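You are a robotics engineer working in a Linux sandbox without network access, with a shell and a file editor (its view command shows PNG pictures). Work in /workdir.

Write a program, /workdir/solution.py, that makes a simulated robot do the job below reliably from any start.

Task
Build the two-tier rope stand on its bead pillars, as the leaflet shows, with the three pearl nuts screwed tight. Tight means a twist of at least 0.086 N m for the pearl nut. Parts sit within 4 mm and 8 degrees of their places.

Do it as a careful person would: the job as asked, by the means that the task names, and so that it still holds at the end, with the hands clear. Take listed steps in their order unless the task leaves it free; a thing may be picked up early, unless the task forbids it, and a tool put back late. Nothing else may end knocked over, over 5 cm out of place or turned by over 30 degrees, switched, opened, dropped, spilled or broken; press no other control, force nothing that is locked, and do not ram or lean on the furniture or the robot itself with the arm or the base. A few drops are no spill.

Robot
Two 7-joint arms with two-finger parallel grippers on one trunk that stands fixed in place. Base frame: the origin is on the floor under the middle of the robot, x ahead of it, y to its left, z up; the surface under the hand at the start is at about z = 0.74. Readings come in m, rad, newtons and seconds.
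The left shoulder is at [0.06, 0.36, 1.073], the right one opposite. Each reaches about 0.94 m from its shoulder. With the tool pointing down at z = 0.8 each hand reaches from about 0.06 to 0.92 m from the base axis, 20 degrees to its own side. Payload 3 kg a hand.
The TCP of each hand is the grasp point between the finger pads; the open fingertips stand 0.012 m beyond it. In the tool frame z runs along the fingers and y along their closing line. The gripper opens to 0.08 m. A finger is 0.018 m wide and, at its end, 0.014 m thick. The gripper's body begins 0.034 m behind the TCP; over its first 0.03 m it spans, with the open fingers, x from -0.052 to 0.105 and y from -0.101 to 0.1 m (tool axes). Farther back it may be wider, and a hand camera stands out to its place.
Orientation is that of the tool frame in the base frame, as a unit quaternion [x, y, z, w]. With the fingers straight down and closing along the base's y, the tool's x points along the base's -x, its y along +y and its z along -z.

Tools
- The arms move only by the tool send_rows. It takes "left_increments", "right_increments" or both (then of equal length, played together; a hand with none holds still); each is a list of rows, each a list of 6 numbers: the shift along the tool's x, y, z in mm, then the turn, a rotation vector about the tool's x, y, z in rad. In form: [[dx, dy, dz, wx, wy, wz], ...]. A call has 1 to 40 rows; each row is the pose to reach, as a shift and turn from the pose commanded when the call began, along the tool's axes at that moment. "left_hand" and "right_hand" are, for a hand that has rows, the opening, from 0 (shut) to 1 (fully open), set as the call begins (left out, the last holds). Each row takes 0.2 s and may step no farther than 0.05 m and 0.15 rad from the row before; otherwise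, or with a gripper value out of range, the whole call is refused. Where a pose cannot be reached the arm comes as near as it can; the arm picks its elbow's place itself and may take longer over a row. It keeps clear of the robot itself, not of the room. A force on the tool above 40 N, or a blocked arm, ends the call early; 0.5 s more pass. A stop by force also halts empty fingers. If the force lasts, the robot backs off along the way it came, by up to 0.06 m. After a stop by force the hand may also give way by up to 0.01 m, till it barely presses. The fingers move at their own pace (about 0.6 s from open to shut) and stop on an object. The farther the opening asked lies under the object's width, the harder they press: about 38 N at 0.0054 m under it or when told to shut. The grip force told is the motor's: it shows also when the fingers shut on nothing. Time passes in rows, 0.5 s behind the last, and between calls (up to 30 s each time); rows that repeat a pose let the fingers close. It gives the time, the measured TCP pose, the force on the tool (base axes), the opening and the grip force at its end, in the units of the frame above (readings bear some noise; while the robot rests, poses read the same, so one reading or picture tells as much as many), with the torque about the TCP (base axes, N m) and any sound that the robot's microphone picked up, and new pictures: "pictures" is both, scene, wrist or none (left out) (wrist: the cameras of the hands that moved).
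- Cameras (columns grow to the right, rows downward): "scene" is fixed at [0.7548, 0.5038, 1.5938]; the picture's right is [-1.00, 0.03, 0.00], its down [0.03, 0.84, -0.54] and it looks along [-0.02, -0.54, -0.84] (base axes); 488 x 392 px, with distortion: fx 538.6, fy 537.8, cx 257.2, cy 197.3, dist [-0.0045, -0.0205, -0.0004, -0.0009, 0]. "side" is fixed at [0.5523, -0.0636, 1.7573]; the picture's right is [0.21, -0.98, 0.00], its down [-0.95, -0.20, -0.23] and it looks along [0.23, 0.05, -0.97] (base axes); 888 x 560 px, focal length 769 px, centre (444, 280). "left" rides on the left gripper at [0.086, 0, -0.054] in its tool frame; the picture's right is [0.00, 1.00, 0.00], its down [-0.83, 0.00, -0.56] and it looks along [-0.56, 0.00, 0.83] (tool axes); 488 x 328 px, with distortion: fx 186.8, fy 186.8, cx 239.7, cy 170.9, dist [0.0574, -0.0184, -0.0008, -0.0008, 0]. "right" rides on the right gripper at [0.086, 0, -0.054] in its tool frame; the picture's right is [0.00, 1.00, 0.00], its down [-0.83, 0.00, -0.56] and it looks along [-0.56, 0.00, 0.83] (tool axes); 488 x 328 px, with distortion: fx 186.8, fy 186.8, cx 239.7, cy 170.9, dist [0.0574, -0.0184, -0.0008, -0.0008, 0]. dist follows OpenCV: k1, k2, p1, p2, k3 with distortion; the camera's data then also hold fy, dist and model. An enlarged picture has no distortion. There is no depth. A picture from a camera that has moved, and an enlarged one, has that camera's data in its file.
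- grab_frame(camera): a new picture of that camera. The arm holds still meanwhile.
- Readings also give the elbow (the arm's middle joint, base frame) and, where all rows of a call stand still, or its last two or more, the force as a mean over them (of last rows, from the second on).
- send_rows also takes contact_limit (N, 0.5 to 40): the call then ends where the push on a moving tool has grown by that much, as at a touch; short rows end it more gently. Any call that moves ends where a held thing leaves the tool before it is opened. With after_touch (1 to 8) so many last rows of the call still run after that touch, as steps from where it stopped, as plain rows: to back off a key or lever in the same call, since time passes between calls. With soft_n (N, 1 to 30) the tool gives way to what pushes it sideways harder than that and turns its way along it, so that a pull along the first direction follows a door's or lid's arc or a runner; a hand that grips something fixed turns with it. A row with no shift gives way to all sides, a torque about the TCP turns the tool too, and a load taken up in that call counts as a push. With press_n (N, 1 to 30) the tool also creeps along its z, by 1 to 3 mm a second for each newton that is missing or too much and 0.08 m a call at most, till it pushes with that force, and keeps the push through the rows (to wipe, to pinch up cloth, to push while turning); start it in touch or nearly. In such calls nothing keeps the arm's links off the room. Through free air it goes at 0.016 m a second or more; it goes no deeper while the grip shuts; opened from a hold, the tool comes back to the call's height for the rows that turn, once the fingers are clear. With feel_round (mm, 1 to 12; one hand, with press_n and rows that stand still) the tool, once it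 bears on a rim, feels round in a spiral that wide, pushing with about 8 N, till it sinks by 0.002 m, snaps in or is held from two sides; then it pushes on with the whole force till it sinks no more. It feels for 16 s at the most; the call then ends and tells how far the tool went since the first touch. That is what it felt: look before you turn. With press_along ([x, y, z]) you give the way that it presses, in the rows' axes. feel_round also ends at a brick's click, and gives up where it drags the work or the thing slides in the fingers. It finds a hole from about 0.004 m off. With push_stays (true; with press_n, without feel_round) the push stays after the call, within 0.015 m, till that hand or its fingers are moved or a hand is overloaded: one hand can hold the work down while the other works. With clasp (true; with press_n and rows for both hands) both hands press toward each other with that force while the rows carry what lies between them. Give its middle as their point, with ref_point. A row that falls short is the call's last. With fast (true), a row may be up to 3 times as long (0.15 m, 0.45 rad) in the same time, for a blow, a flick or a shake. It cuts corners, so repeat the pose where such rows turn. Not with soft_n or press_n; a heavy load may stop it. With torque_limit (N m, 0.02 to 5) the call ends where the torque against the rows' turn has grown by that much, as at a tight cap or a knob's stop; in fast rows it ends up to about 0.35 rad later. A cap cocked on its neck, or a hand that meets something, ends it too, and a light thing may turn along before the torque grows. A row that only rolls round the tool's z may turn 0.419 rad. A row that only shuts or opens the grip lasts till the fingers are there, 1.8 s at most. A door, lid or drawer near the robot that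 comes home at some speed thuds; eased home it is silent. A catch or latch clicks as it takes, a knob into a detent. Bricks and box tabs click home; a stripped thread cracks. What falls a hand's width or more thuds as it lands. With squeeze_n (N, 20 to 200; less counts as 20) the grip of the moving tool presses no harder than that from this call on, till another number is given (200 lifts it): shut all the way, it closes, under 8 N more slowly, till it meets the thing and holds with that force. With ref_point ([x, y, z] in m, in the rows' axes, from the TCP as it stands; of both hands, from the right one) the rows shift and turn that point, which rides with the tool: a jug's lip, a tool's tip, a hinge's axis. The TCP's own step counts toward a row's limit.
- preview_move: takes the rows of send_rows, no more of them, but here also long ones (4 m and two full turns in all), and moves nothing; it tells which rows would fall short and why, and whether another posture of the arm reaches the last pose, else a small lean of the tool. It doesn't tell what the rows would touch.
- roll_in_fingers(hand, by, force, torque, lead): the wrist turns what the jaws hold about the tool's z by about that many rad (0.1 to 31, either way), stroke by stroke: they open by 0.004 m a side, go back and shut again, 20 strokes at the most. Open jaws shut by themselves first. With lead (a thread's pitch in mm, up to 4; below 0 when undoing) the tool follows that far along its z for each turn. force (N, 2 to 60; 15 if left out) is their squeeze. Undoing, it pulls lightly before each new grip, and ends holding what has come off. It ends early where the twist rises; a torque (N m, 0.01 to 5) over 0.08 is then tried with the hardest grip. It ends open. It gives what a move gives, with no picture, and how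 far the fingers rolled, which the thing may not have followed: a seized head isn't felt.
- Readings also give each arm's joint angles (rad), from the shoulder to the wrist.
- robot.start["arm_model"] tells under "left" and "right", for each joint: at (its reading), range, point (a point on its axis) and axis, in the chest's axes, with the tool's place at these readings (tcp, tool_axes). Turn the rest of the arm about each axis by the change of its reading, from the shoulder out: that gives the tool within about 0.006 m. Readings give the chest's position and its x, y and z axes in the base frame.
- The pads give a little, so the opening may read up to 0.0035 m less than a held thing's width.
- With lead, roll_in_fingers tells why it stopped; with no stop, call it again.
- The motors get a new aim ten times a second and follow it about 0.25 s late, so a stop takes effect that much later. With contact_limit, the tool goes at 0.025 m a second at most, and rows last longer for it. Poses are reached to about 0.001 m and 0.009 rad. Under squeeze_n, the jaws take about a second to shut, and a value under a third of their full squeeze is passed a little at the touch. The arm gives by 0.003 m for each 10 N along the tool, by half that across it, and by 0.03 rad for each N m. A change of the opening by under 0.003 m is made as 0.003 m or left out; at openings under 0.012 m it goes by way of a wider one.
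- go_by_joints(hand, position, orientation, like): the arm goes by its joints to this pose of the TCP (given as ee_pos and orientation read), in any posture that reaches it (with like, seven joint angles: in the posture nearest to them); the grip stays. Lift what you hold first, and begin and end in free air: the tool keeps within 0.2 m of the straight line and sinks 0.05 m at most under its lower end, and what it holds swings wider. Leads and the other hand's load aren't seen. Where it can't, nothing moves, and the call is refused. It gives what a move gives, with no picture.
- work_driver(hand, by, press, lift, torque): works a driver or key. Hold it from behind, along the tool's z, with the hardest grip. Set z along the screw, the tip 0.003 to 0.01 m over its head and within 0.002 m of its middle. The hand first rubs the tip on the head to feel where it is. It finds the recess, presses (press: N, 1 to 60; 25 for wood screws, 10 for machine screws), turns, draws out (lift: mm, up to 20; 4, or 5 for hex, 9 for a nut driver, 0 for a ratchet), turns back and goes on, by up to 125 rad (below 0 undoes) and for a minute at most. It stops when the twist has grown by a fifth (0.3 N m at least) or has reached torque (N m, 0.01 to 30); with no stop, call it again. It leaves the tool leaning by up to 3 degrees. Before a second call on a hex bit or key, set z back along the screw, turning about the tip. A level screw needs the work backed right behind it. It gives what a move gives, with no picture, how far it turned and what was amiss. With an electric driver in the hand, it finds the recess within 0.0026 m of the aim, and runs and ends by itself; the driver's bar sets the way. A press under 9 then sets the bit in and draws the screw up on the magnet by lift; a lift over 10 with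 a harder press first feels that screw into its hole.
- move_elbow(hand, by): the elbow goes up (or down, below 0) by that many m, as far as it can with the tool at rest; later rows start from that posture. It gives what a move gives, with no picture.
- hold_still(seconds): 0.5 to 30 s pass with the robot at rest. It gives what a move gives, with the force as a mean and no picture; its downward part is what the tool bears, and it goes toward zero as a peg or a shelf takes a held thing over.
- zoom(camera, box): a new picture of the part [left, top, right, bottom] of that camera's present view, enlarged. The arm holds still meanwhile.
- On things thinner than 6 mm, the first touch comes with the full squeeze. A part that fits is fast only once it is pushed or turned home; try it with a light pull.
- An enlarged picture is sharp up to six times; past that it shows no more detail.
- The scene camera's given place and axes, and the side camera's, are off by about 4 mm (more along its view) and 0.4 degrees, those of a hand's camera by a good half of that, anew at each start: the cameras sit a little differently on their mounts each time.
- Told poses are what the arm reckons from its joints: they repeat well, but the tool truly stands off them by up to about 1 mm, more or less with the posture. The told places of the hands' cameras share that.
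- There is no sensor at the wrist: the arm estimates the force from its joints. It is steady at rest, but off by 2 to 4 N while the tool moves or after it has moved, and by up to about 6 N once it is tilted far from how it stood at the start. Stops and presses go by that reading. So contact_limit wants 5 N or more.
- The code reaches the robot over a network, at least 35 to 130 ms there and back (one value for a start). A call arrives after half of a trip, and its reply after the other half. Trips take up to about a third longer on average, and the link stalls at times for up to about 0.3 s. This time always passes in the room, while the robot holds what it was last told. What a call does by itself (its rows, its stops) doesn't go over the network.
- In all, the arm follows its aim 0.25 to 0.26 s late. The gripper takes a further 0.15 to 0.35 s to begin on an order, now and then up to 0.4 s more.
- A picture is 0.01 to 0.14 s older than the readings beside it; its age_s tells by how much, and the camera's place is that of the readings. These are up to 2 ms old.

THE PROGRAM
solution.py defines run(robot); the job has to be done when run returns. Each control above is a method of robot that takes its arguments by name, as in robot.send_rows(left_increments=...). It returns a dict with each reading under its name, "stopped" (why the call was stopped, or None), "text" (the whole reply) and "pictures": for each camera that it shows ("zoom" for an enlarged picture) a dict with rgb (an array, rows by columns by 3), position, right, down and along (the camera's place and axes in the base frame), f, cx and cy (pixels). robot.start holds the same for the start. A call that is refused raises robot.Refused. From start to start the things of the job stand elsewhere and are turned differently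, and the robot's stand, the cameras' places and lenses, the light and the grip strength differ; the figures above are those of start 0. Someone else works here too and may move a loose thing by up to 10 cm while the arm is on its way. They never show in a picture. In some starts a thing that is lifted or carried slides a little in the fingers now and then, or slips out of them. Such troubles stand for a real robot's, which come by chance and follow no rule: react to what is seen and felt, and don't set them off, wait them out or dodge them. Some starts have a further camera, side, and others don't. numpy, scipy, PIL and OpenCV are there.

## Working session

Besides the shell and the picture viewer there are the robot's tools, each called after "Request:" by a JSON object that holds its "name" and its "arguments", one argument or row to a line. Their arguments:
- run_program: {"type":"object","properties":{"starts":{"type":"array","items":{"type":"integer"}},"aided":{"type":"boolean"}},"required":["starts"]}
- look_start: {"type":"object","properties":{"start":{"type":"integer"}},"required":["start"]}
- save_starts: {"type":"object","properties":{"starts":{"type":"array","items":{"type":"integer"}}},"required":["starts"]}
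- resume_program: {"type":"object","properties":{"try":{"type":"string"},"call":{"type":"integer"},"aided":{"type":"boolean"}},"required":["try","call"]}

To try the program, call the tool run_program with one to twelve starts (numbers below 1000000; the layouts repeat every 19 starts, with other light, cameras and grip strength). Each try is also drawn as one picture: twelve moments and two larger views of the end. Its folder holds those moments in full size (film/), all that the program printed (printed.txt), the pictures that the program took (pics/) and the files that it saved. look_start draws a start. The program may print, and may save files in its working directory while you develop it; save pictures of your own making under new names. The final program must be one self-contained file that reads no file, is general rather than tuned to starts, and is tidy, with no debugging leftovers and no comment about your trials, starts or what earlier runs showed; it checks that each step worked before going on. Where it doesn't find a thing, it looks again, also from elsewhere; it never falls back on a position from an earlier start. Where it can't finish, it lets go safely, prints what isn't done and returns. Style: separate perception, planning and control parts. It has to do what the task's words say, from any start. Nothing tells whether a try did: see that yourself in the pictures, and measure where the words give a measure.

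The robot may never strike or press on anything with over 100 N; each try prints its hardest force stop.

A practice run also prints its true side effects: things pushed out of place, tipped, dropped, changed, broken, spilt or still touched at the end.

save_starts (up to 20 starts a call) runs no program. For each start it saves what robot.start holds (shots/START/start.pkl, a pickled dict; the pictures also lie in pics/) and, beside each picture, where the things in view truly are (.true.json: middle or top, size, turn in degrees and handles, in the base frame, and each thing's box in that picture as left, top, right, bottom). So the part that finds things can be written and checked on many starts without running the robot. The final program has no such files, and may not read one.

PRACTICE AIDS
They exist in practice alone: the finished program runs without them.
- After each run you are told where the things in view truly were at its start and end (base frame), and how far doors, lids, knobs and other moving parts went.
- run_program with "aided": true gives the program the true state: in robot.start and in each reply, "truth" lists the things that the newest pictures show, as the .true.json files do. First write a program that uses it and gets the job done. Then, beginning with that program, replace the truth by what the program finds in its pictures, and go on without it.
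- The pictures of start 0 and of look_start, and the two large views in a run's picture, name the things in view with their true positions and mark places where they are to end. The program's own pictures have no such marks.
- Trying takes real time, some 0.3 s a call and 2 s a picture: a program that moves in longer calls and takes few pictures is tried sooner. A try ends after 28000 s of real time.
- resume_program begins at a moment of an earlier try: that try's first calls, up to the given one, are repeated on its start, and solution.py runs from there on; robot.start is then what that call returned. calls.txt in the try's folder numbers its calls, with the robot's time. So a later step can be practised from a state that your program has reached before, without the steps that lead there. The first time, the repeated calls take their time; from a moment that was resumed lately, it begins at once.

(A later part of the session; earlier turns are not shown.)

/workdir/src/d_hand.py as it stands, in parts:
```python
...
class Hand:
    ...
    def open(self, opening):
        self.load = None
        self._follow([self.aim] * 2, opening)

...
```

```bash
cd /workdir && ls -la . src dev runs && cat src/a_head.py src/c_plan.py
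```

```text
.:
total 68
drwxr-xr-x  9 agent agent  4096 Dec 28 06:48 .
drwxr-xr-x 22 root  root   4096 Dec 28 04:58 ..
drwxr-xr-x  2 agent agent  4096 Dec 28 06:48 dev
drwxr-xr-x  2 agent agent  4096 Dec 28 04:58 pics
drwxr-xr-x 15 agent agent  4096 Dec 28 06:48 runs
drwxr-xr-x 21 agent agent  4096 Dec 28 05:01 shots
-rw-r--r--  1 agent agent 29330 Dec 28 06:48 solution.py
drwxr-xr-x  2 agent agent  4096 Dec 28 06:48 src
drwxr-xr-x  3 agent agent  4096 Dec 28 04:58 start0
drwxr-xr-x  2 agent agent  4096 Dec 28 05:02 view

dev:
total 72
drwxr-xr-x 2 agent agent  4096 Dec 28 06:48 .
drwxr-xr-x 9 agent agent  4096 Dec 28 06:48 ..
-rw-r--r-- 1 agent agent 10283 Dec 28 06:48 collect.py
-rw-r--r-- 1 agent agent  1024 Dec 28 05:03 e1.py
-rw-r--r-- 1 agent agent  1658 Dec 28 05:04 e2.py
-rw-r--r-- 1 agent agent  1606 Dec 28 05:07 e3.py
-rw-r--r-- 1 agent agent  2572 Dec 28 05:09 e4.py
-rw-r--r-- 1 agent agent  2185 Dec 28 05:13 e5.py
-rw-r--r-- 1 agent agent  1447 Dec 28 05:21 e6.py
-rw-r--r-- 1 agent agent  1287 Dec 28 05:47 e7.py
-rw-r--r-- 1 agent agent  1318 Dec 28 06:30 e8.py
-rw-r--r-- 1 agent agent  1958 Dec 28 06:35 e9.py
-rw-r--r-- 1 agent agent  2642 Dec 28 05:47 lib0.py
-rw-r--r-- 1 agent agent  1647 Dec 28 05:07 m1.py
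-rw-r--r-- 1 agent agent  1413 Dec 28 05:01 mont.py
-rw-r--r-- 1 agent agent   753 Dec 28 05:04 tile.py

runs:
total 60
drwxr-xr-x 15 agent agent 4096 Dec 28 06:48 .
drwxr-xr-x  9 agent agent 4096 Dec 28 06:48 ..
drwxr-xr-x  4 agent agent 4096 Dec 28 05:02 002_start4
drwxr-xr-x  4 agent agent 4096 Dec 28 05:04 003_start8
drwxr-xr-x  4 agent agent 4096 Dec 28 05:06 004_start8
drwxr-xr-x  4 agent agent 4096 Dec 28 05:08 005_start8
drwxr-xr-x  4 agent agent 4096 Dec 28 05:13 006_start8
drwxr-xr-x  4 agent agent 4096 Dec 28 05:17 007_start8
drwxr-xr-x  4 agent agent 4096 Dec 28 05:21 008_start8
drwxr-xr-x  4 agent agent 4096 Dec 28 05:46 009_start8
drwxr-xr-x  4 agent agent 4096 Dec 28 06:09 010_start8
drwxr-xr-x  4 agent agent 4096 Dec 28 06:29 011_start8
drwxr-xr-x  4 agent agent 4096 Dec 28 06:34 012_start8
drwxr-xr-x  4 agent agent 4096 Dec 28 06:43 013_start8
drwxr-xr-x  4 agent agent 4096 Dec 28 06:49 014_start9

src:
total 32
drwxr-xr-x 2 agent agent  4096 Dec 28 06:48 .
drwxr-xr-x 9 agent agent  4096 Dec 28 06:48 ..
-rw-r--r-- 1 agent agent  3703 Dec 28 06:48 a_head.py
-rw-r--r-- 1 agent agent 10213 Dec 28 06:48 c_plan.py
-rw-r--r-- 1 agent agent  5131 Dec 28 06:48 d_hand.py
"""Builds the two-tier rope stand: three pillars of beads, the small tray, three pearl nuts.

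The file has four parts: what is known of the parts and the hand, perception,
planning, and control (the hands, then the steps of the job).
Lengths are in metres, angles in radians, places in the base frame.
"""
from dataclasses import dataclass, field

import cv2
import numpy as np
from scipy.optimize import least_squares
from scipy.spatial.transform import Rotation

# ======================================================================================
# The parts and the hand
# ======================================================================================

LAYERS = ("blue", "pearl", "blue")  # the leaflet's order of beads, from below

BEAD_RADIUS, BEAD_HEIGHT = 0.015, 0.026
NUT_HEIGHT, BALL_RADIUS, COLLAR_RADIUS, COLLAR_HEIGHT = 0.036, 0.0125, 0.012, 0.016
BALL_HEIGHT = NUT_HEIGHT - BALL_RADIUS  # the middle of the nut's pearl over its foot
ROD_RADIUS, ROD_TOP, ROD_CIRCLE = 0.003, 0.103, 0.044
ROPE_RADIUS = 0.003
THREAD_PITCH, THREAD_TRAVEL = 0.001, 0.006


@dataclass(frozen=True)
class TraySize:
    radius: float  # of the blue rope's centre line
    height: float
    floor: float


LARGE = TraySize(radius=0.089, height=0.037, floor=0.010)
SMALL = TraySize(radius=0.075, height=0.023, floor=0.006)
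PILLAR_TOP = LARGE.floor + len(LAYERS) * BEAD_HEIGHT

FULL_OPENING = 0.08
FINGERTIP = 0.012  # how far the fingers reach beyond the TCP
UP = np.array([0.0, 0.0, 1.0])


def unit(v):
    return v / np.linalg.norm(v, axis=-1, keepdims=True)


def heading(angle):
    """Level unit vectors at these angles."""
    angle = np.asarray(angle, float)
    return np.stack([np.cos(angle), np.sin(angle), np.zeros_like(angle)], -1)


def wrap(angle, period=2 * np.pi):
    return (angle + period / 2) % period - period / 2


def attitude(pose):
    """The tool's axes for a pose [x, y, z, yaw, lean, roll].

    All angles zero: fingers down, closing along y. A lean swings the fingers
    away from the hand camera, towards the yaw's heading.
    """
    turn = Rotation.from_euler("ZYX", [pose[3], -pose[4], pose[5]]).as_matrix()
    return turn * [-1.0, 1.0, -1.0]


def make_pose(place, yaw, lean=0.0, roll=0.0):
    return np.array([*place, yaw, lean, roll], float)


def shifted(pose, by):
    return pose + np.r_[by, 0.0, 0.0, 0.0]


def raised(pose, by):
    return shifted(pose, by * UP)


@dataclass(eq=False)
class Part:
    """A loose bead ("blue", "pearl") or "nut". Its middle is that of the round body."""
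    kind: str
    middle: np.ndarray
    axis: np.ndarray = field(default_factory=UP.copy)

    @property
    def drop(self):
        """From the middle to the foot."""
        return BALL_HEIGHT if self.kind == "nut" else BEAD_HEIGHT / 2

    @property
    def radius(self):
        return BALL_RADIUS if self.kind == "nut" else BEAD_RADIUS

    @property
    def foot(self):
        return self.middle - self.drop * self.axis


@dataclass(eq=False)
class Tray:
    """A tray: the middle of its underside, and the bearing of its first rod or hole."""
    size: TraySize
    base: np.ndarray
    yaw: float

    def sites(self, height=0.0):
        """The three rods or holes at this height over the underside."""
        return self.base + ROD_CIRCLE * heading(self.yaw + np.arange(3) * 2 * np.pi / 3) + height * UP


@dataclass
class World:
    """What is believed to be where."""
    board: float
    stand: Tray = None
    top: Tray = None  # the small tray
    loose: list = field(default_factory=list)
    beads_on: list = field(default_factory=lambda: [0, 0, 0])
    top_on: bool = False
    nuts_on: list = field(default_factory=lambda: [False, False, False])


# ======================================================================================
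# Planning
# ======================================================================================

ARM_SPAN = 0.703  # from shoulder to wrist, with the elbow still a little bent
WRIST_BACK, WRIST_ASIDE, WRIST_RADIUS = 0.207, 0.088, 0.07
YAW_MIDDLE, YAW_PLAY = np.radians(47), np.radians(155)  # the last joint's range about the arm's bearing
MARGIN = 0.003


def hand_boxes(opening):
    """The hand as boxes in the tool frame, each as its low and its high corner."""
    boxes = [
        [(-0.026, -0.104, -0.110), (0.026, 0.104, -0.034)],  # palm
        [(-0.053, -0.018, -0.100), (-0.026, 0.018, -0.048)],  # block on its back
        [(0.072, -0.015, -0.085), (0.110, 0.015, -0.046)],  # camera
        [(0.026, -0.007, -0.110), (0.072, 0.007, -0.065)],  # its stalk
        [(-0.075, -0.090, -0.250), (0.075, 0.090, -0.110)],  # wrist
    ]
    for thick, z_low, z_high in ((0.0145, -0.006, FINGERTIP), (0.021, -0.018, -0.006), (0.027, -0.034, -0.018)):
        boxes.append([(-0.01, opening / 2, z_low), (0.01, opening / 2 + thick, z_high)])
        boxes.append([(-0.01, -opening / 2 - thick, z_low), (0.01, -opening / 2, z_high)])
    return np.array(boxes)


def balls(places, radius):
    places = np.reshape(places, (-1, 3))
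    return np.c_[places, np.full(len(places), radius)]


def part_balls(part):
    if part.kind == "nut":
        return np.r_[balls(part.middle, BALL_RADIUS), balls(part.foot + 0.008 * part.axis, 0.014)]
    return balls(part.middle, BEAD_RADIUS + 0.001)


def tray_balls(tray):
    ring = tray.base + tray.size.radius * heading(np.linspace(0, 2 * np.pi, 90, endpoint=False))
    heights = np.arange(tray.size.height - ROPE_RADIUS, 0.0, -0.009)
    wall = balls([ring + h * UP for h in heights], ROPE_RADIUS + 0.0003)
    grid = np.mgrid[-6:7, -6:7, 0:1].reshape(3, -1).T * 0.014
    grid = grid[np.linalg.norm(grid, axis=1) < tray.size.radius]
    return np.r_[wall, balls(tray.base + grid + (tray.size.floor - 0.003) * UP, 0.003)]


def pillar_balls(world, k):
    """One rod with what is on it."""
    foot = world.stand.sites()[k]
    found = [balls(foot + np.arange(ROD_TOP - ROD_RADIUS, LARGE.floor, -0.006)[:, None] * UP, ROD_RADIUS)]
    for n in range(world.beads_on[k]):
        found.append(part_balls(Part("blue", foot + (LARGE.floor + (n + 0.5) * BEAD_HEIGHT) * UP)))
    if world.nuts_on[k]:
        found.append(part_balls(Part("nut", foot + (PILLAR_TOP + SMALL.floor + BALL_HEIGHT) * UP)))
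    return np.concatenate(found)


def obstacles(world, without=()):
    """Everything on the board as balls (x, y, z, radius), less the things named."""
    found = [np.zeros((0, 4))]
    found += [part_balls(part) for part in world.loose if part not in without]
    found += [tray_balls(tray) for tray in (world.stand, world.top) if tray and tray not in without]
    if world.stand and "rods" not in without:
        found += [pillar_balls(world, k) for k in range(3)]
    return np.concatenate(found)


def gap_between(some, others):
    if not len(some) or not len(others):
        return np.inf
    apart = np.linalg.norm(some[:, None, :3] - others[None, :, :3], axis=2)
    return (apart - some[:, 3:] - others[:, 3]).min()


def into_tool(pose, spheres):
    return np.c_[(spheres[:, :3] - pose[:3]) @ attitude(pose), spheres[:, 3]]


class Planner:
    """Reach and clearance for one arm."""

    def __init__(self, side, shoulder, world):
        self.shoulder, self.world = shoulder, world
        self.yaw_middle = YAW_MIDDLE if side == "right" else -YAW_MIDDLE

    def bearing(self, place):
        return np.arctan2(place[1] - self.shoulder[1], place[0] - self.shoulder[0])

    def distance(self, place):
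        return np.linalg.norm((np.asarray(place) - self.shoulder)[..., :2], axis=-1)

    def unwound(self, place, yaw):
        """The same yaw, counted as the last joint would get there."""
        middle = self.bearing(place) + self.yaw_middle
        return middle + wrap(yaw - middle)

    def yaws(self, place, step=np.radians(10)):
        return self.bearing(place) + self.yaw_middle + np.arange(-YAW_PLAY + 0.02, YAW_PLAY, step)

    def wrist(self, pose, axes):
        flange = pose[:3] - WRIST_BACK * axes[:, 2]
        inward = self.shoulder - flange
        return flange + WRIST_ASIDE * unit(inward - (inward @ axes[:, 2]) * axes[:, 2])

    def reaches(self, pose, slack=0.0):
        stretch = np.linalg.norm(self.wrist(pose, attitude(pose)) - self.shoulder)
        wound = abs(pose[3] - self.bearing(pose) - self.yaw_middle)
        return stretch <= ARM_SPAN + slack and wound <= YAW_PLAY + 15 * slack

    def clearance(self, pose, opening, things, load=None):
        """The least gap from the hand, and its load (balls in the tool frame), to things and board."""
        axes, boxes = attitude(pose), hand_boxes(opening)
        lowest = np.minimum(boxes[:, 0] * axes[2], boxes[:, 1] * axes[2]).sum(1).min()
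        gap = pose[2] + lowest - self.world.board + MARGIN
        if not len(things):
            return gap
        local = into_tool(pose, things)
        outside = np.maximum(np.maximum(boxes[:, None, 0] - local[:, :3], local[:, :3] - boxes[:, None, 1]), 0)
        gap = min(gap, (np.linalg.norm(outside, axis=2) - local[:, 3]).min())
        gap = min(gap, gap_between(balls(self.wrist(pose, axes), WRIST_RADIUS), things))
        return gap if load is None else min(gap, gap_between(load, local))

    def path_clearance(self, poses, opening, things, load=None, enough=0.0):
        """The least gap along straight legs through these poses; below 0 if out of reach."""
        least = np.inf
        for a, b in zip(poses, poses[1:]):
            steps = int(max(np.linalg.norm(b[:3] - a[:3]) / 0.012, np.abs(b[3:] - a[3:]).max() / 0.12)) + 1
            for pose in np.linspace(a, b, steps + 1)[1:]:
                if not self.reaches(pose, slack=0.008):
                    return -1.0
                least = min(least, self.clearance(pose, opening, things, load))
                if least < enough:
                    return least
        return least

    def route(self, start, goal, opening, things, load=None):
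        """Waypoints from start to goal: straight if that is clear, else over the things, turning nearer in."""
        ends = min(self.clearance(pose, opening, things, load) for pose in (start, goal))
        wanted = min(0.012, ends - 0.001)
        options = [[goal]]
        lowest = max(start[2], goal[2])
        for z in lowest + np.arange(0.0, 0.17, 0.02):
            over_start, over_goal = raised(start, z - start[2]), raised(goal, z - goal[2])
            between = (over_start[:3] + over_goal[:3]) / 2
            between -= max(self.distance(between) - 0.66, 0.0) * heading(self.bearing(between))
            options.append([over_start, over_goal, goal])
            options.append([over_start, np.r_[between, start[3:]], np.r_[between, goal[3:]], over_goal, goal])
        for legs in options:
            if self.path_clearance([start] + legs, opening, things, load, wanted) >= wanted:
                return legs
        return None

    def best_descent(self, options, opening, things, hover):
        """Of (cost, pose) options, the cheapest that can be come down on from hover, with room to spare."""
        best, best_cost = None, np.inf
        for cost, pose in sorted(options, key=lambda option: option[0]):
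            if cost >= best_cost:
                break
            if not (self.reaches(pose) and self.reaches(raised(pose, hover))):
                continue
            gap = min(self.clearance(raised(pose, h), opening, things) for h in np.linspace(0, hover, 5))
            cost += 150 * max(0.007 - gap, 0.0)
            if gap >= MARGIN and cost < best_cost:
                best, best_cost = pose, cost
        return best_cost, best

    def grasp(self, part, beyond, opening, leans, hover):
        """(cost, pose) to take an upright part with its middle so far beyond the TCP."""
        options = []
        for lean in leans:
            for yaw in self.yaws(part.middle):
                pose = make_pose(part.middle, yaw, lean)
                cost = 3 * abs(lean) + 0.06 * abs(yaw - self.bearing(pose))
                options.append((cost, shifted(pose, -beyond * attitude(pose)[:, 2])))
        return self.best_descent(options, opening, obstacles(self.world, [part]), hover)

    def rim_grasps(self, tray, depth):
        """Upright poses that pinch a tray's wall midway between two rods or holes, the TCP so far under its top."""
        for gap in tray.yaw + np.pi / 3 + np.arange(3) * 2 * np.pi / 3:
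            place = tray.base + tray.size.radius * heading(gap) + (tray.size.height - depth) * UP
            for across in (np.pi / 2, -np.pi / 2):
                yield make_pose(place, self.unwound(place, gap + across))

    def carried(self, pose, pivot, to, turn):
        """The pose once the held thing's point `pivot` is at `to`, turned about the vertical."""
        place = to + Rotation.from_rotvec(turn * UP).apply(pose[:3] - pivot)
        return np.r_[place, pose[3] + turn, pose[4:]]


def work_spot(world, planners):
    """The nearest place for the large tray where upright hands of both arms reach all three rods."""
    stand = world.stand
    others = obstacles(world, [stand, "rods"])
    others = others[others[:, 2] < world.board + 0.06]
    moves = np.mgrid[-50:21, -40:41, 0:1].reshape(3, -1).T * 0.004
    stretch = np.max([p.distance(stand.sites() + moves[:, None]).max(1) for p in planners], axis=0)
    moves = moves[stretch < 0.83]
    cost = np.linalg.norm(moves, axis=1) + 4 * np.maximum(stretch[stretch < 0.83] - 0.783, 0)

    def room(places):
        apart = np.linalg.norm(places[:, None, :2] - others[:, :2], axis=2) - others[:, 3]
        return apart.min(1, initial=1.0) - LARGE.radius - ROPE_RADIUS

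    cost += 3 * np.maximum(0.028 - room(stand.base + moves), 0)
    least = min(0.008, room(stand.base[None])[0] - 0.001)
    for move in moves[np.argsort(cost)]:
        if room(stand.base + np.linspace(0, 1, 15)[:, None] * move).min() >= least:
            return stand.base + move
    return None
```

```bash
cd /workdir && cat src/d_hand.py dev/collect.py dev/tile.py
```

```text
# ======================================================================================
# Control: one hand
# ======================================================================================

class Setback(Exception):
    """A step did not work out; it may be tried again after a new look."""


class Hand:
    """Moves one arm and keeps track of the pose that it was last told."""

    def __init__(self, robot, side, world):
        self.robot, self.side, self.world = robot, side, world
        start = robot.start
        shoulder = np.array(start["arm_model"][side]["point"][0]) @ np.array(start["chest axes"])
        self.plan = Planner(side, shoulder + start["chest position"], world)
        self.load = None  # what it carries, as balls in the tool frame
        self._read(start)
        self.aim = self.pose.copy()

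    def _read(self, reply):
        place = np.array(reply[self.side + "_ee_pos"])
        axes = Rotation.from_quat(reply[self.side + "_orientation"]).as_matrix()
        yaw, pitch, roll = Rotation.from_matrix(axes * [-1.0, 1.0, -1.0]).as_euler("ZYX")
        self.pose = make_pose(place, self.plan.unwound(place, yaw), -pitch, roll)
        self.opening = reply[self.side + "_width"]
        self.squeeze = reply[self.side + "_grasp_force"]

    def _send(self, rows, end, opening=None, **options):
        """Plays rows that lead to the pose `end`. Tells why they were stopped, if so."""
        options[self.side + "_increments"] = np.round(rows, 5).tolist()
        if opening is not None:
            options[self.side + "_hand"] = min(opening / FULL_OPENING, 1.0)
        reply = self.robot.send_rows(**options)
        self._read(reply)
        miss = self.pose - end
        miss[3] = wrap(miss[3])
        self.pose[3] = end[3] + miss[3]
        self.miss = miss
        lost_track = np.linalg.norm(miss[:3]) > 0.002 or np.abs(miss[3:]).max() > 0.02
        self.aim = self.pose.copy() if reply["stopped"] or lost_track else end + 0.2 * miss
        return reply["stopped"]

    def _follow(self, poses, opening=None, **options):
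        """Plays a list of poses, in as many calls as that takes."""
        while len(poses):
            axes = attitude(self.aim)
            rows = []
            for pose in poses[:40]:
                turn = Rotation.from_matrix(axes.T @ attitude(pose)).as_rotvec()
                if rows and np.linalg.norm(turn) > 2.8:
                    break
                rows.append(np.r_[1000 * (pose[:3] - self.aim[:3]) @ axes, turn])
            stopped = self._send(rows, poses[len(rows) - 1], opening, **options)
            poses = poses[len(rows):]
            if stopped:
                return stopped
            if poses and np.linalg.norm(self.miss[:3]) > 0.005:
                return "fell short"
        return None

    def _steps(self, waypoints, step):
        poses, here = [], self.aim
        for there in waypoints:
            count = max(np.linalg.norm(there[:3] - here[:3]) / step, np.linalg.norm(there[3:] - here[3:]) / 0.115)
            if count > 0.01:
                poses += poses[-1:] + list(np.linspace(here, there, int(count) + 2)[1:])
            here = there
        return poses or [here]

    def move(self, *waypoints, step=0.03, opening=None):
        """Goes straight through the waypoints and checks that it got there."""
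        stopped = self._follow(self._steps(waypoints, step), opening)
        if stopped or np.linalg.norm(self.miss[:3]) > 0.005 or np.abs(self.miss[3:]).max() > 0.04:
            raise Setback(f"the {self.side} hand did not get there ({stopped or 'fell short'})")

    def travel(self, goal, opening=None, without=()):
        """Goes to the goal by a way that is clear of all that is known."""
        widest = max(self.opening, opening or 0.0)
        legs = self.plan.route(self.aim, goal, widest, obstacles(self.world, without), self.load)
        if legs is None:
            raise Setback(f"no clear way for the {self.side} hand")
        self.move(*legs, opening=opening)

    def feel(self, goal, limit=6.0, step=0.01):
        """Goes gently towards the goal. Tells whether a touch ended the move."""
        return bool(self._follow(self._steps([goal], step), contact_limit=limit))

    def settle(self, goal):
        """Goes to a near goal and corrects what the arm's friction leaves over."""
        self.move(goal)
        for _ in range(2):
            if np.linalg.norm(self.pose[:2] - goal[:2]) < 0.0006:
                break
            self.move(shifted(self.aim, np.r_[goal[:2] - self.pose[:2], 0.0]))

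    def shut(self, force):
        self._follow([self.aim] * 2, 0.0, squeeze_n=force)

    def open(self, opening):
        self.load = None
        self._follow([self.aim] * 2, opening)

    def spin(self, angle, sink=0.0, rate=0.41, **options):
        """Rolls the upright tool clockwise, seen from above, while it sinks. `rate` is the turn a row."""
        share = np.linspace(0, 1, int(abs(angle) / rate) + 2)[1:, None]
        end = self.aim + [0, 0, -sink, -angle, 0, 0]
        return self._send(share * [0, 0, 1000 * sink, 0, 0, angle], end, **options)

import pickle,time
LOG=open('log.txt','w');T0=time.time();REC=open('rec.pkl','wb')
def log(*a): print(f'[{time.time()-T0:.0f}]',*a,file=LOG,flush=True)
np.set_printoptions(precision=4,suppress=True,linewidth=200)
class Spy:
    def __init__(s,r): s.r=r;s.start=r.start;s.Refused=r.Refused;s.state=r.start;s.truth=r.start.get('truth');s.tag='';s.n=0
    def __getattr__(s,name):
        def f(**kw):
            r=getattr(s.r,name)(**kw);s.n+=1
            if 'left_ee_pos' in r: s.state=r
            if r.get('truth') is not None and r.get('pictures'): s.truth=r['truth']
            ex=[l for l in r['text'].split('\n') if not l.startswith(('left_','right_','chest','time')) and 'joints allow' not in l and 'times;' not in l]
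            if name not in('zoom','grab_frame'):
                sd='left' if 'left_increments' in kw or kw.get('hand')=='left' else 'right'
                log(' ',s.n,r['time'],sd[0],r[sd+'_ee_pos'],'w',r[sd+'_width'],r[sd+'_grasp_force'],'f',r[sd+'_wrist_force'],'q',np.round(r[sd+'_joint angles'],1).tolist(),{k:v for k,v in kw.items() if 'incr' not in k},'|'.join(ex)[:300])
            for k,p in (r.get('pictures') or {}).items():
                d=dict(p);d['png']=cv2.imencode('.png',d.pop('rgb'))[1]
                pickle.dump(dict(tag=s.tag,n=s.n,cam=kw.get('camera',k),zoom=name=='zoom',pic=d,truth=r.get('truth'),state={a:b for a,b in s.state.items() if a.startswith(('left','right','time'))}),REC);REC.flush()
            return r
        return f
def proj(c,P):
    P=np.asarray(P,float)-c['position'];z=P@c['along']
    return np.stack([c['cx']+c['f']*(P@c['right'])/z,c['cy']+c['f']*(P@c['down'])/z],-1),z
KIND={'pillar bead':'blue','pillar pearl':'pearl','pearl nut':'nut'}
class Oracle:
    def __init__(s,robot): s.r=robot
    def shot(s,cam,tag,zooms=()):
        s.r.tag=tag;c=s.r.grab_frame(camera=cam)['pictures'][cam];s.truth=s.r.truth
        for P,half in zooms:
            uv,z=proj(c,P);H,W=c['rgb'].shape[:2];h=min(max(half*c['f']/z,H/12),H/2);w=h*W/H
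            uv=np.clip(uv,[w,h],[W-w,H-h]);s.r.zoom(camera=cam,box=[int(round(b)) for b in (uv[0]-w,uv[1]-h,uv[0]+w,uv[1]+h)])
        return c
    def parts(s,truth):
        return [(Part(KIND[t['name']],np.array(t['centre'])+(0.0055*UP if t['name']=='pearl nut' else 0)),t) for t in truth if t['name'] in KIND]
    def near(s,kind,p):
        c=[x for x in s.parts(s.truth) if x[0].kind==kind]
        return min(c,key=lambda x:np.linalg.norm(x[0].middle-p)) if c else (None,None)
    def tray(s,truth,name,size):
        for t in truth:
            if t['name']==name: return Tray(size,np.r_[t['centre'][:2],t['foot_top_z'][0]],np.radians(t['yaw']+90))
def run(robot):
    robot=Spy(robot);O=Oracle(robot);W=World(0.749);tr=robot.truth
    W.stand=O.tray(tr,'large rope tray',LARGE);W.top=O.tray(tr,'small rope tray',SMALL);W.loose=[p for p,t in O.parts(tr)]
    L,R=Hand(robot,'left',W),Hand(robot,'right',W)
    def refresh(why):
        T=[]
        for cam in ('scene','side'): O.shot(cam,'refresh');T+=[t for t in O.truth if t not in T]
        new=[(p,t) for p,t in O.parts(T) if np.linalg.norm((p.middle-W.stand.sites())[:,:2],axis=1).min()>0.005]
        for p,t in new:
            if min([np.linalg.norm(p.middle-q.middle) for q in W.loose]+[1])>0.003: log('EVENT',why,'new place',t)
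        W.loose=[p for p,t in new if t['tilt']<10 and t['foot_top_z'][0]<0.752]
        for nm,a in (('large rope tray','stand'),('small rope tray','top')):
            t=O.tray(T,nm,getattr(W,a).size)
            if t:
                if np.linalg.norm(t.base-getattr(W,a).base)>0.003: log('EVENT',why,nm,'now',t.base,np.degrees(t.yaw))
                setattr(W,a,t)
    def park(h): h.travel(make_pose([0.52,0.33*np.sign(h.plan.shoulder[1]),0.98],0))
    def fingers(h): return [(h.pose[:3]+attitude(h.pose)@[0,s*h.opening/2*1.15,0],0.02) for s in(-1,1)]
    for h,y in ((L,0.15),(R,-0.2)):
        h.travel(make_pose([0.72,y,0.95],0),opening=0.08);O.shot(h.side,'survey',fingers(h));park(h)
    refresh('survey')
    def rim_take(h,tray,depth,force,opening):
        cost,g=h.plan.best_descent([(h.plan.distance(p)+0.02*abs(p[3]),p) for p in h.plan.rim_grasps(tray,depth)],opening,obstacles(W),0.11)
        h.travel(raised(g,0.11),opening=opening);O.shot(h.side,'hover_'+('large' if tray.size is LARGE else 'small'),[(p,0.02) for p in tray.sites(ROD_TOP if tray.size is LARGE else SMALL.floor)])
        t=O.tray(O.truth,'large rope tray' if tray.size is LARGE else 'small rope tray',tray.size)
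        if np.linalg.norm(t.base-tray.base)>0.003: raise Setback('tray moved')
        h.move(raised(g,0.02));h.feel(g);h.shut(force);return g
    def attempt(f,*a):
        for k in range(3):
            try: return f(*a)
            except Setback as e:
                log('EVENT setback',f.__name__,e)
                for h in (L,R):
                    if h.pose[0]>0.56:
                        O.shot(h.side,'setback');h.open(0.045);h.move(raised(h.aim,max(0.0,0.9-h.aim[2])));O.shot(h.side,'setback2');park(h)
                refresh('setback')
        raise SystemExit
    def pull():
        spot=work_spot(W,[L.plan,R.plan]);log('spot',spot)
        g=rim_take(R,W.stand,0.008,25,0.026);R.move(shifted(g,spot-W.stand.base),step=0.01);R.open(0.026);W.stand.base=spot;R.move(raised(R.aim,0.11))
    attempt(pull);park(R);refresh('pull')
    for h in (R,L):
        sg=1 if h is R else -1
        for yaw,lean in ((0,0),(1.6*sg,0.0),(3.1*sg,-0.35),(-0.9*sg,0.3)):
            p=make_pose([0,0,0],yaw,lean);A=attitude(p);look=A@[-0.5,0,0.866];p[:3]=W.stand.base+0.09*UP-0.165*look-A@[0.086,0,-0.054]
            h.travel(p,opening=0.08);O.shot(h.side,'calib',[(W.stand.base+0.08*UP,0.065)]+(fingers(h) if yaw==0 else []))
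        if h is R: park(R)
    def take(h,kinds,beyond,leans,opening):
        opts=[(h.plan.grasp(p,beyond,opening,leans,0.05),p) for p in W.loose if p.kind==kinds]
        opts=[o for o in opts if o[0][1] is not None]
        if not opts: log('EVENT none left',kinds);return None,None
        (cost,g),part=min(opts,key=lambda o:o[0][0]+0.2*h.plan.distance(o[1].middle));log('take',kinds,part.middle,np.degrees(g[3:5]))
        h.travel(raised(g,0.05),opening=opening);O.shot(h.side,'hover_'+kinds,[(part.middle,0.028)])
        q,t=O.near(kinds,part.middle)
        if q is None or np.linalg.norm(q.middle-part.middle)>0.003: raise Setback('part moved')
        h.move(raised(g,0.018));h.feel(g);h.shut(25)
        if abs(h.opening-2*part.radius)>0.003: raise Setback('missed')
        W.loose.remove(part);off=(part.middle-h.pose[:3])@attitude(h.pose)
        O.shot(h.side,'gripped_'+kinds,[(part.middle,0.024)])
        h.move(raised(g,0.02));h.load=into_tool(g,part_balls(part));return part,g
    def over(h,part,g,k,depth):
        tip=W.stand.sites(ROD_TOP)[k];best=None
        for yaw in h.plan.yaws(tip):
            p=h.plan.carried(g,part.foot,tip,yaw-g[3])
            if not(h.plan.reaches(p) and h.plan.reaches(raised(p,0.02))): continue
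            d=0
            while d<depth and h.plan.clearance(raised(p,-d-0.002),0.04 if part.kind!='nut' else 0.025,obstacles(W))>=(0.003 if part.kind!='nut' else 0): d+=0.002
            c=-d*100+0.05*abs(yaw-g[3])
            if best is None or c<best[0]: best=(c,p,d)
        _,p,d=best
        h.travel(raised(p,0.018));mid=h.pose[:3]+attitude(h.pose)@((part.middle-g[:3])@attitude(g))
        O.shot(h.side,f'held_{part.kind}_{k}',[(mid-0.004*UP,0.028),(W.stand.base+0.085*UP,0.07)])
        q,t=O.near(part.kind,mid);err=(q.middle-mid)
        log('held',part.kind,'err',np.round(err@attitude(h.pose)*1000,1),'tilt',t['tilt'],'depth',d,'yaw',np.degrees(p[3]))
        if np.linalg.norm(err)>0.0025 or t['tilt']>3: log('EVENT slid',t);p=shifted(p,-err)
        s=O.tray(O.truth,'large rope tray',LARGE)
        if s:
            if np.linalg.norm(s.base-W.stand.base)>0.003: log('EVENT stand moved',s.base)
            p=shifted(p,s.sites()[k]-W.stand.sites()[k]);W.stand=s
        h.settle(raised(p,0.005));return p,d
    def bead(kind,k):
        part,g=take(L,kind,0.004,np.radians([0,-10,-18,-25,-32]),0.044)
        if part is None: return
        seat=ROD_TOP-LARGE.floor-W.beads_on[k]*BEAD_HEIGHT
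        p,d=over(L,part,g,k,seat-0.002)
        if L.feel(raised(p,-d)): log('EVENT touch at',L.pose[2]-p[2])
        L.open(0.04);L.move(raised(p,0.02));W.beads_on[k]+=1;O.shot('left',f'placed_{k}_{W.beads_on[k]}',[(W.stand.base+0.06*UP,0.07)])
    for kind in LAYERS:
        for k in range(3): attempt(bead,kind,k)
    park(L);refresh('beads')
    def lid():
        p=make_pose(W.stand.base+[0.02,0,0.16],0);R.travel(p,opening=0.06);O.shot('right','pillars',[(q,0.02) for q in W.stand.sites(ROD_TOP-0.005)])
        g=rim_take(R,W.top,0.002,60,0.024);t=W.top;O.shot('right','gripped_top',[(q,0.02) for q in t.sites(SMALL.floor)])
        R.move(raised(g,0.03));R.load=into_tool(g,tray_balls(t));dest=W.stand.base+ROD_TOP*UP
        p=R.plan.carried(g,t.base,dest,wrap(W.stand.yaw-t.yaw,2*np.pi/3));R.travel(raised(p,0.02),without=[t])
        O.shot('right','held_top',[(q,0.02) for q in W.stand.sites(ROD_TOP+0.02+SMALL.floor)])
        tt=[x for x in O.truth if x['name']=='small rope tray'][0];err=np.array(tt['centre'])-dest-(0.02+0.0115)*UP;log('held top',np.round(err*1000,1),tt['tilt'],tt['yaw'])
        if np.linalg.norm(err)>0.0025 or tt['tilt']>2: log('EVENT slid top',tt);p=shifted(p,-err)
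        R.settle(raised(p,0.005));O.shot('right','near_top',[(q,0.02) for q in W.stand.sites(ROD_TOP+0.005+SMALL.floor)])
        R.feel(raised(p,-0.02),step=0.005);log('top sank',R.pose[2]-p[2]);O.shot('right','seated_top');R.open(0.02);R.move(raised(R.aim,0.04))
    attempt(lid);refresh('lid')
    def nut(k):
        p=make_pose(W.stand.base+[0.02,0,0.17],0);R.travel(p,opening=0.06);O.shot('right','studs',[(q,0.02) for q in W.stand.sites(ROD_TOP-0.005)])
        part,g=take(R,'nut',0.007,[0.0],0.04)
        if part is None: return
        p,d=over(R,part,g,k,0.003);R.feel(raised(p,-0.006),limit=5,step=0.003);log('nut sank',R.pose[2]-p[2]);O.shot('right','on_stud',[(R.pose[:3]-0.015*UP,0.028)])
        R.move(raised(p,0.02));R.travel(raised(g,0.02));R.feel(g);R.open(0.04);R.move(raised(g,0.05))
    for k in range(3): attempt(nut,k)
    park(R);refresh('end')
import sys,cv2,numpy as np
def tile(ims,cols,W=None,out='/workdir/view/a.png',labels=None):
    ims=[cv2.imread(i) if isinstance(i,str) else i for i in ims]
    W=W or min(900,1800//cols)
    ims=[cv2.resize(i,(W,int(i.shape[0]*W/i.shape[1])),interpolation=cv2.INTER_CUBIC if W>i.shape[1] else cv2.INTER_AREA) for i in ims]
    H=max(i.shape[0] for i in ims)
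    ims=[np.pad(i,((0,H-i.shape[0]),(0,0),(0,0))) for i in ims]
    if labels:
        for i,l in zip(ims,labels): cv2.putText(i,str(l),(4,16),0,0.5,(0,0,255),1)
    while len(ims)%cols: ims.append(np.zeros_like(ims[0]))
    cv2.imwrite(out,np.vstack([np.hstack(ims[k:k+cols]) for k in range(0,len(ims),cols)]))
if __name__=='__main__':
    tile(sys.argv[3:],int(sys.argv[1]),int(sys.argv[2]))
```

```bash
cd /workdir && python3 - <<'E'
s=open('src/c_plan.py').read()
s=s.replace("np.linalg.norm((np.asarray(place) - self.shoulder)[..., :2], axis=-1)","np.linalg.norm(np.asarray(place)[..., :2] - self.shoulder[:2], axis=-1)")
open('src/c_plan.py','w').write(s)
E
cat src/a_head.py src/c_plan.py src/d_hand.py dev/collect.py > solution.py
```

```text
(no output)
```

Request:
{"name": "run_program", "arguments": {
  "starts": [9],
  "aided": true
}}

```text
start 9: the program ran to its end; ended at 319 s after 326 calls; force stops 0; side effects: none; picture: runs/015_start9/film.png
truly, at the start (base frame, m): large rope tray middle [0.795, -0.053, 0.801], turned -89.0 degrees; small rope tray middle [0.819, -0.267, 0.76], turned -89.0 degrees; pillar bead middle [0.857, 0.108, 0.762], turned -89.0 degrees; pillar bead middle [0.786, 0.177, 0.762], turned -89.0 degrees; pillar bead middle [0.715, 0.246, 0.762], turned -89.0 degrees; pillar pearl middle [0.787, 0.107, 0.762], turned -89.0 degrees; pillar pearl middle [0.716, 0.176, 0.762], turned -89.0 degrees; pillar pearl middle [0.855, 0.248, 0.762], turned -89.0 degrees; pillar bead middle [0.717, 0.106, 0.762], turned -89.0 degrees; pillar bead middle [0.856, 0.178, 0.762], turned -89.0 degrees; pillar bead middle [0.785, 0.247, 0.762], turned -89.0 degrees; pearl nut middle [0.683, -0.205, 0.767], turned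 -89.0 degrees; pearl nut middle [0.684, -0.28, 0.767], turned -89.0 degrees; pearl nut middle [0.686, -0.355, 0.767], turned -89.0 degrees; brown work board middle [0.75, -0.054, 0.744], turned -89.0 degrees
truly, at the end (base frame, m): large rope tray middle [0.694, -0.029, 0.801], turned -89.0 degrees; small rope tray middle [0.816, -0.265, 0.76], turned -88.0 degrees; pillar bead middle [0.672, -0.068, 0.824], turned -86.0 degrees; pillar bead middle [0.673, -0.068, 0.772], turned -90.0 degrees; pillar bead middle [0.739, -0.029, 0.772], turned -85.0 degrees; pillar pearl middle [0.671, 0.008, 0.798], turned -89.0 degrees; pillar pearl middle [0.738, -0.028, 0.798], turned -94.0 degrees; pillar pearl middle [0.672, -0.068, 0.798], turned -87.0 degrees; pillar bead middle [0.738, -0.028, 0.824], turned -75.0 degrees; pillar bead middle [0.671, 0.008, 0.824], turned -87.0 degrees; pillar bead middle [0.671, 0.008, 0.772], turned -89.0 degrees; pearl nut middle [0.683, -0.205, 0.767], turned -89.0 degrees; pearl nut middle [0.684, -0.28, 0.767], turned -89.0 degrees; pearl nut middle [0.685, -0.355, 0.767], turned -89.0 degrees; brown work board middle [0.75, -0.054, 0.744], turned -89.0 degrees
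```

```bash
cd /workdir; ls -la runs/015_start9; grep -v '^\[[0-9]*\]   ' runs/015_start9/log.txt | cut -c1-260; cat runs/015_start9/printed.txt | head
```

```text
total 40904
drwxr-xr-x  4 agent agent     4096 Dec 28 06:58 .
drwxr-xr-x 16 agent agent     4096 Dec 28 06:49 ..
-rw-r--r--  1 agent agent     6575 Jan  1  1970 calls.txt
drwxr-xr-x  2 agent agent     4096 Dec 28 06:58 film
-rw-r--r--  1 agent agent  1379465 Jan  1  1970 film.png
-rw-r--r--  1 agent agent    22342 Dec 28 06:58 log.txt
drwxr-xr-x  2 agent agent    16384 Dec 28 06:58 pics
-rw-r--r--  1 agent agent        0 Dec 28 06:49 printed.txt
-rw-r--r--  1 agent agent 40405921 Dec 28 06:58 rec.pkl
-rw-r--r--  1 agent agent    29332 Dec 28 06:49 solution.py
[11] spot [ 0.695 -0.029  0.749]
[84] take blue [0.715 0.246 0.762] [-10.7174   0.    ]
[99] EVENT setback bead the left hand did not get there (stopped in row 4 (left hand): the held thing left the tool; the commanded pose is now the measured one)
[105] EVENT setback new place {'name': 'pillar bead', 'centre': [0.714, 0.246, 0.762], 'size': [0.03, 0.03, 0.026], 'yaw': -85.0, 'tilt': 0, 'foot_top_z': [0.749, 0.775]}
[106] take blue [0.714 0.246 0.762] [-10.7322   0.    ]
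[123] held blue err [ 1.4 -0.2  0.6] tilt 0 depth 0.04600000000000003 yaw -10.644083653473036
[136] take blue [0.785 0.247 0.762] [-9.704  0.   ]
[155] held blue err [ 0.1 -0.1 -0.7] tilt 0 depth 0.04600000000000003 yaw -10.729482217503588
[164] take blue [0.786 0.177 0.762] [-14.9933   0.    ]
[186] held blue err [ 0.1  0.2 -1.1] tilt 0 depth 0.04600000000000003 yaw -15.753240302086997
[195] take pearl [0.716 0.176 0.762] [-16.5132   0.    ]
[216] held pearl err [-0.7 -0.4 -0.2] tilt 0 depth 0.04600000000000003 yaw -20.644083653473025
[227] take pearl [0.787 0.107 0.762] [-20.0346   0.    ]
[245] held pearl err [ 0.1 -0.2 -0.1] tilt 0 depth 0.04600000000000003 yaw -20.729482217503577
[254] take pearl [0.855 0.248 0.762] [-138.8648  -10.    ]
[276] held pearl err [0.1 0.1 0.5] tilt 0 depth 0.04800000000000003 yaw -135.75324030208685
[285] take blue [0.717 0.106 0.762] [-61.9828   0.    ]
[306] held blue err [-0.1 -0.1 -0.2] tilt 0 depth 0.04000000000000002 yaw -60.64408365347298
[316] take blue [0.856 0.178 0.762] [-143.7252  -18.    ]
[334] held blue err [-0.4  0.6 -0.6] tilt 0 depth 0.04000000000000002 yaw -140.72948221750343
[343] take blue [0.857 0.108 0.762] [-188.3931  -18.    ]
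[362] held blue err [ 1.  -0.3 -1. ] tilt 0 depth 0.04000000000000002 yaw -185.7532403020868
[404] EVENT setback lid no clear way for the right hand
[443] EVENT setback lid no clear way for the right hand
[482] EVENT setback lid no clear way for the right hand
```

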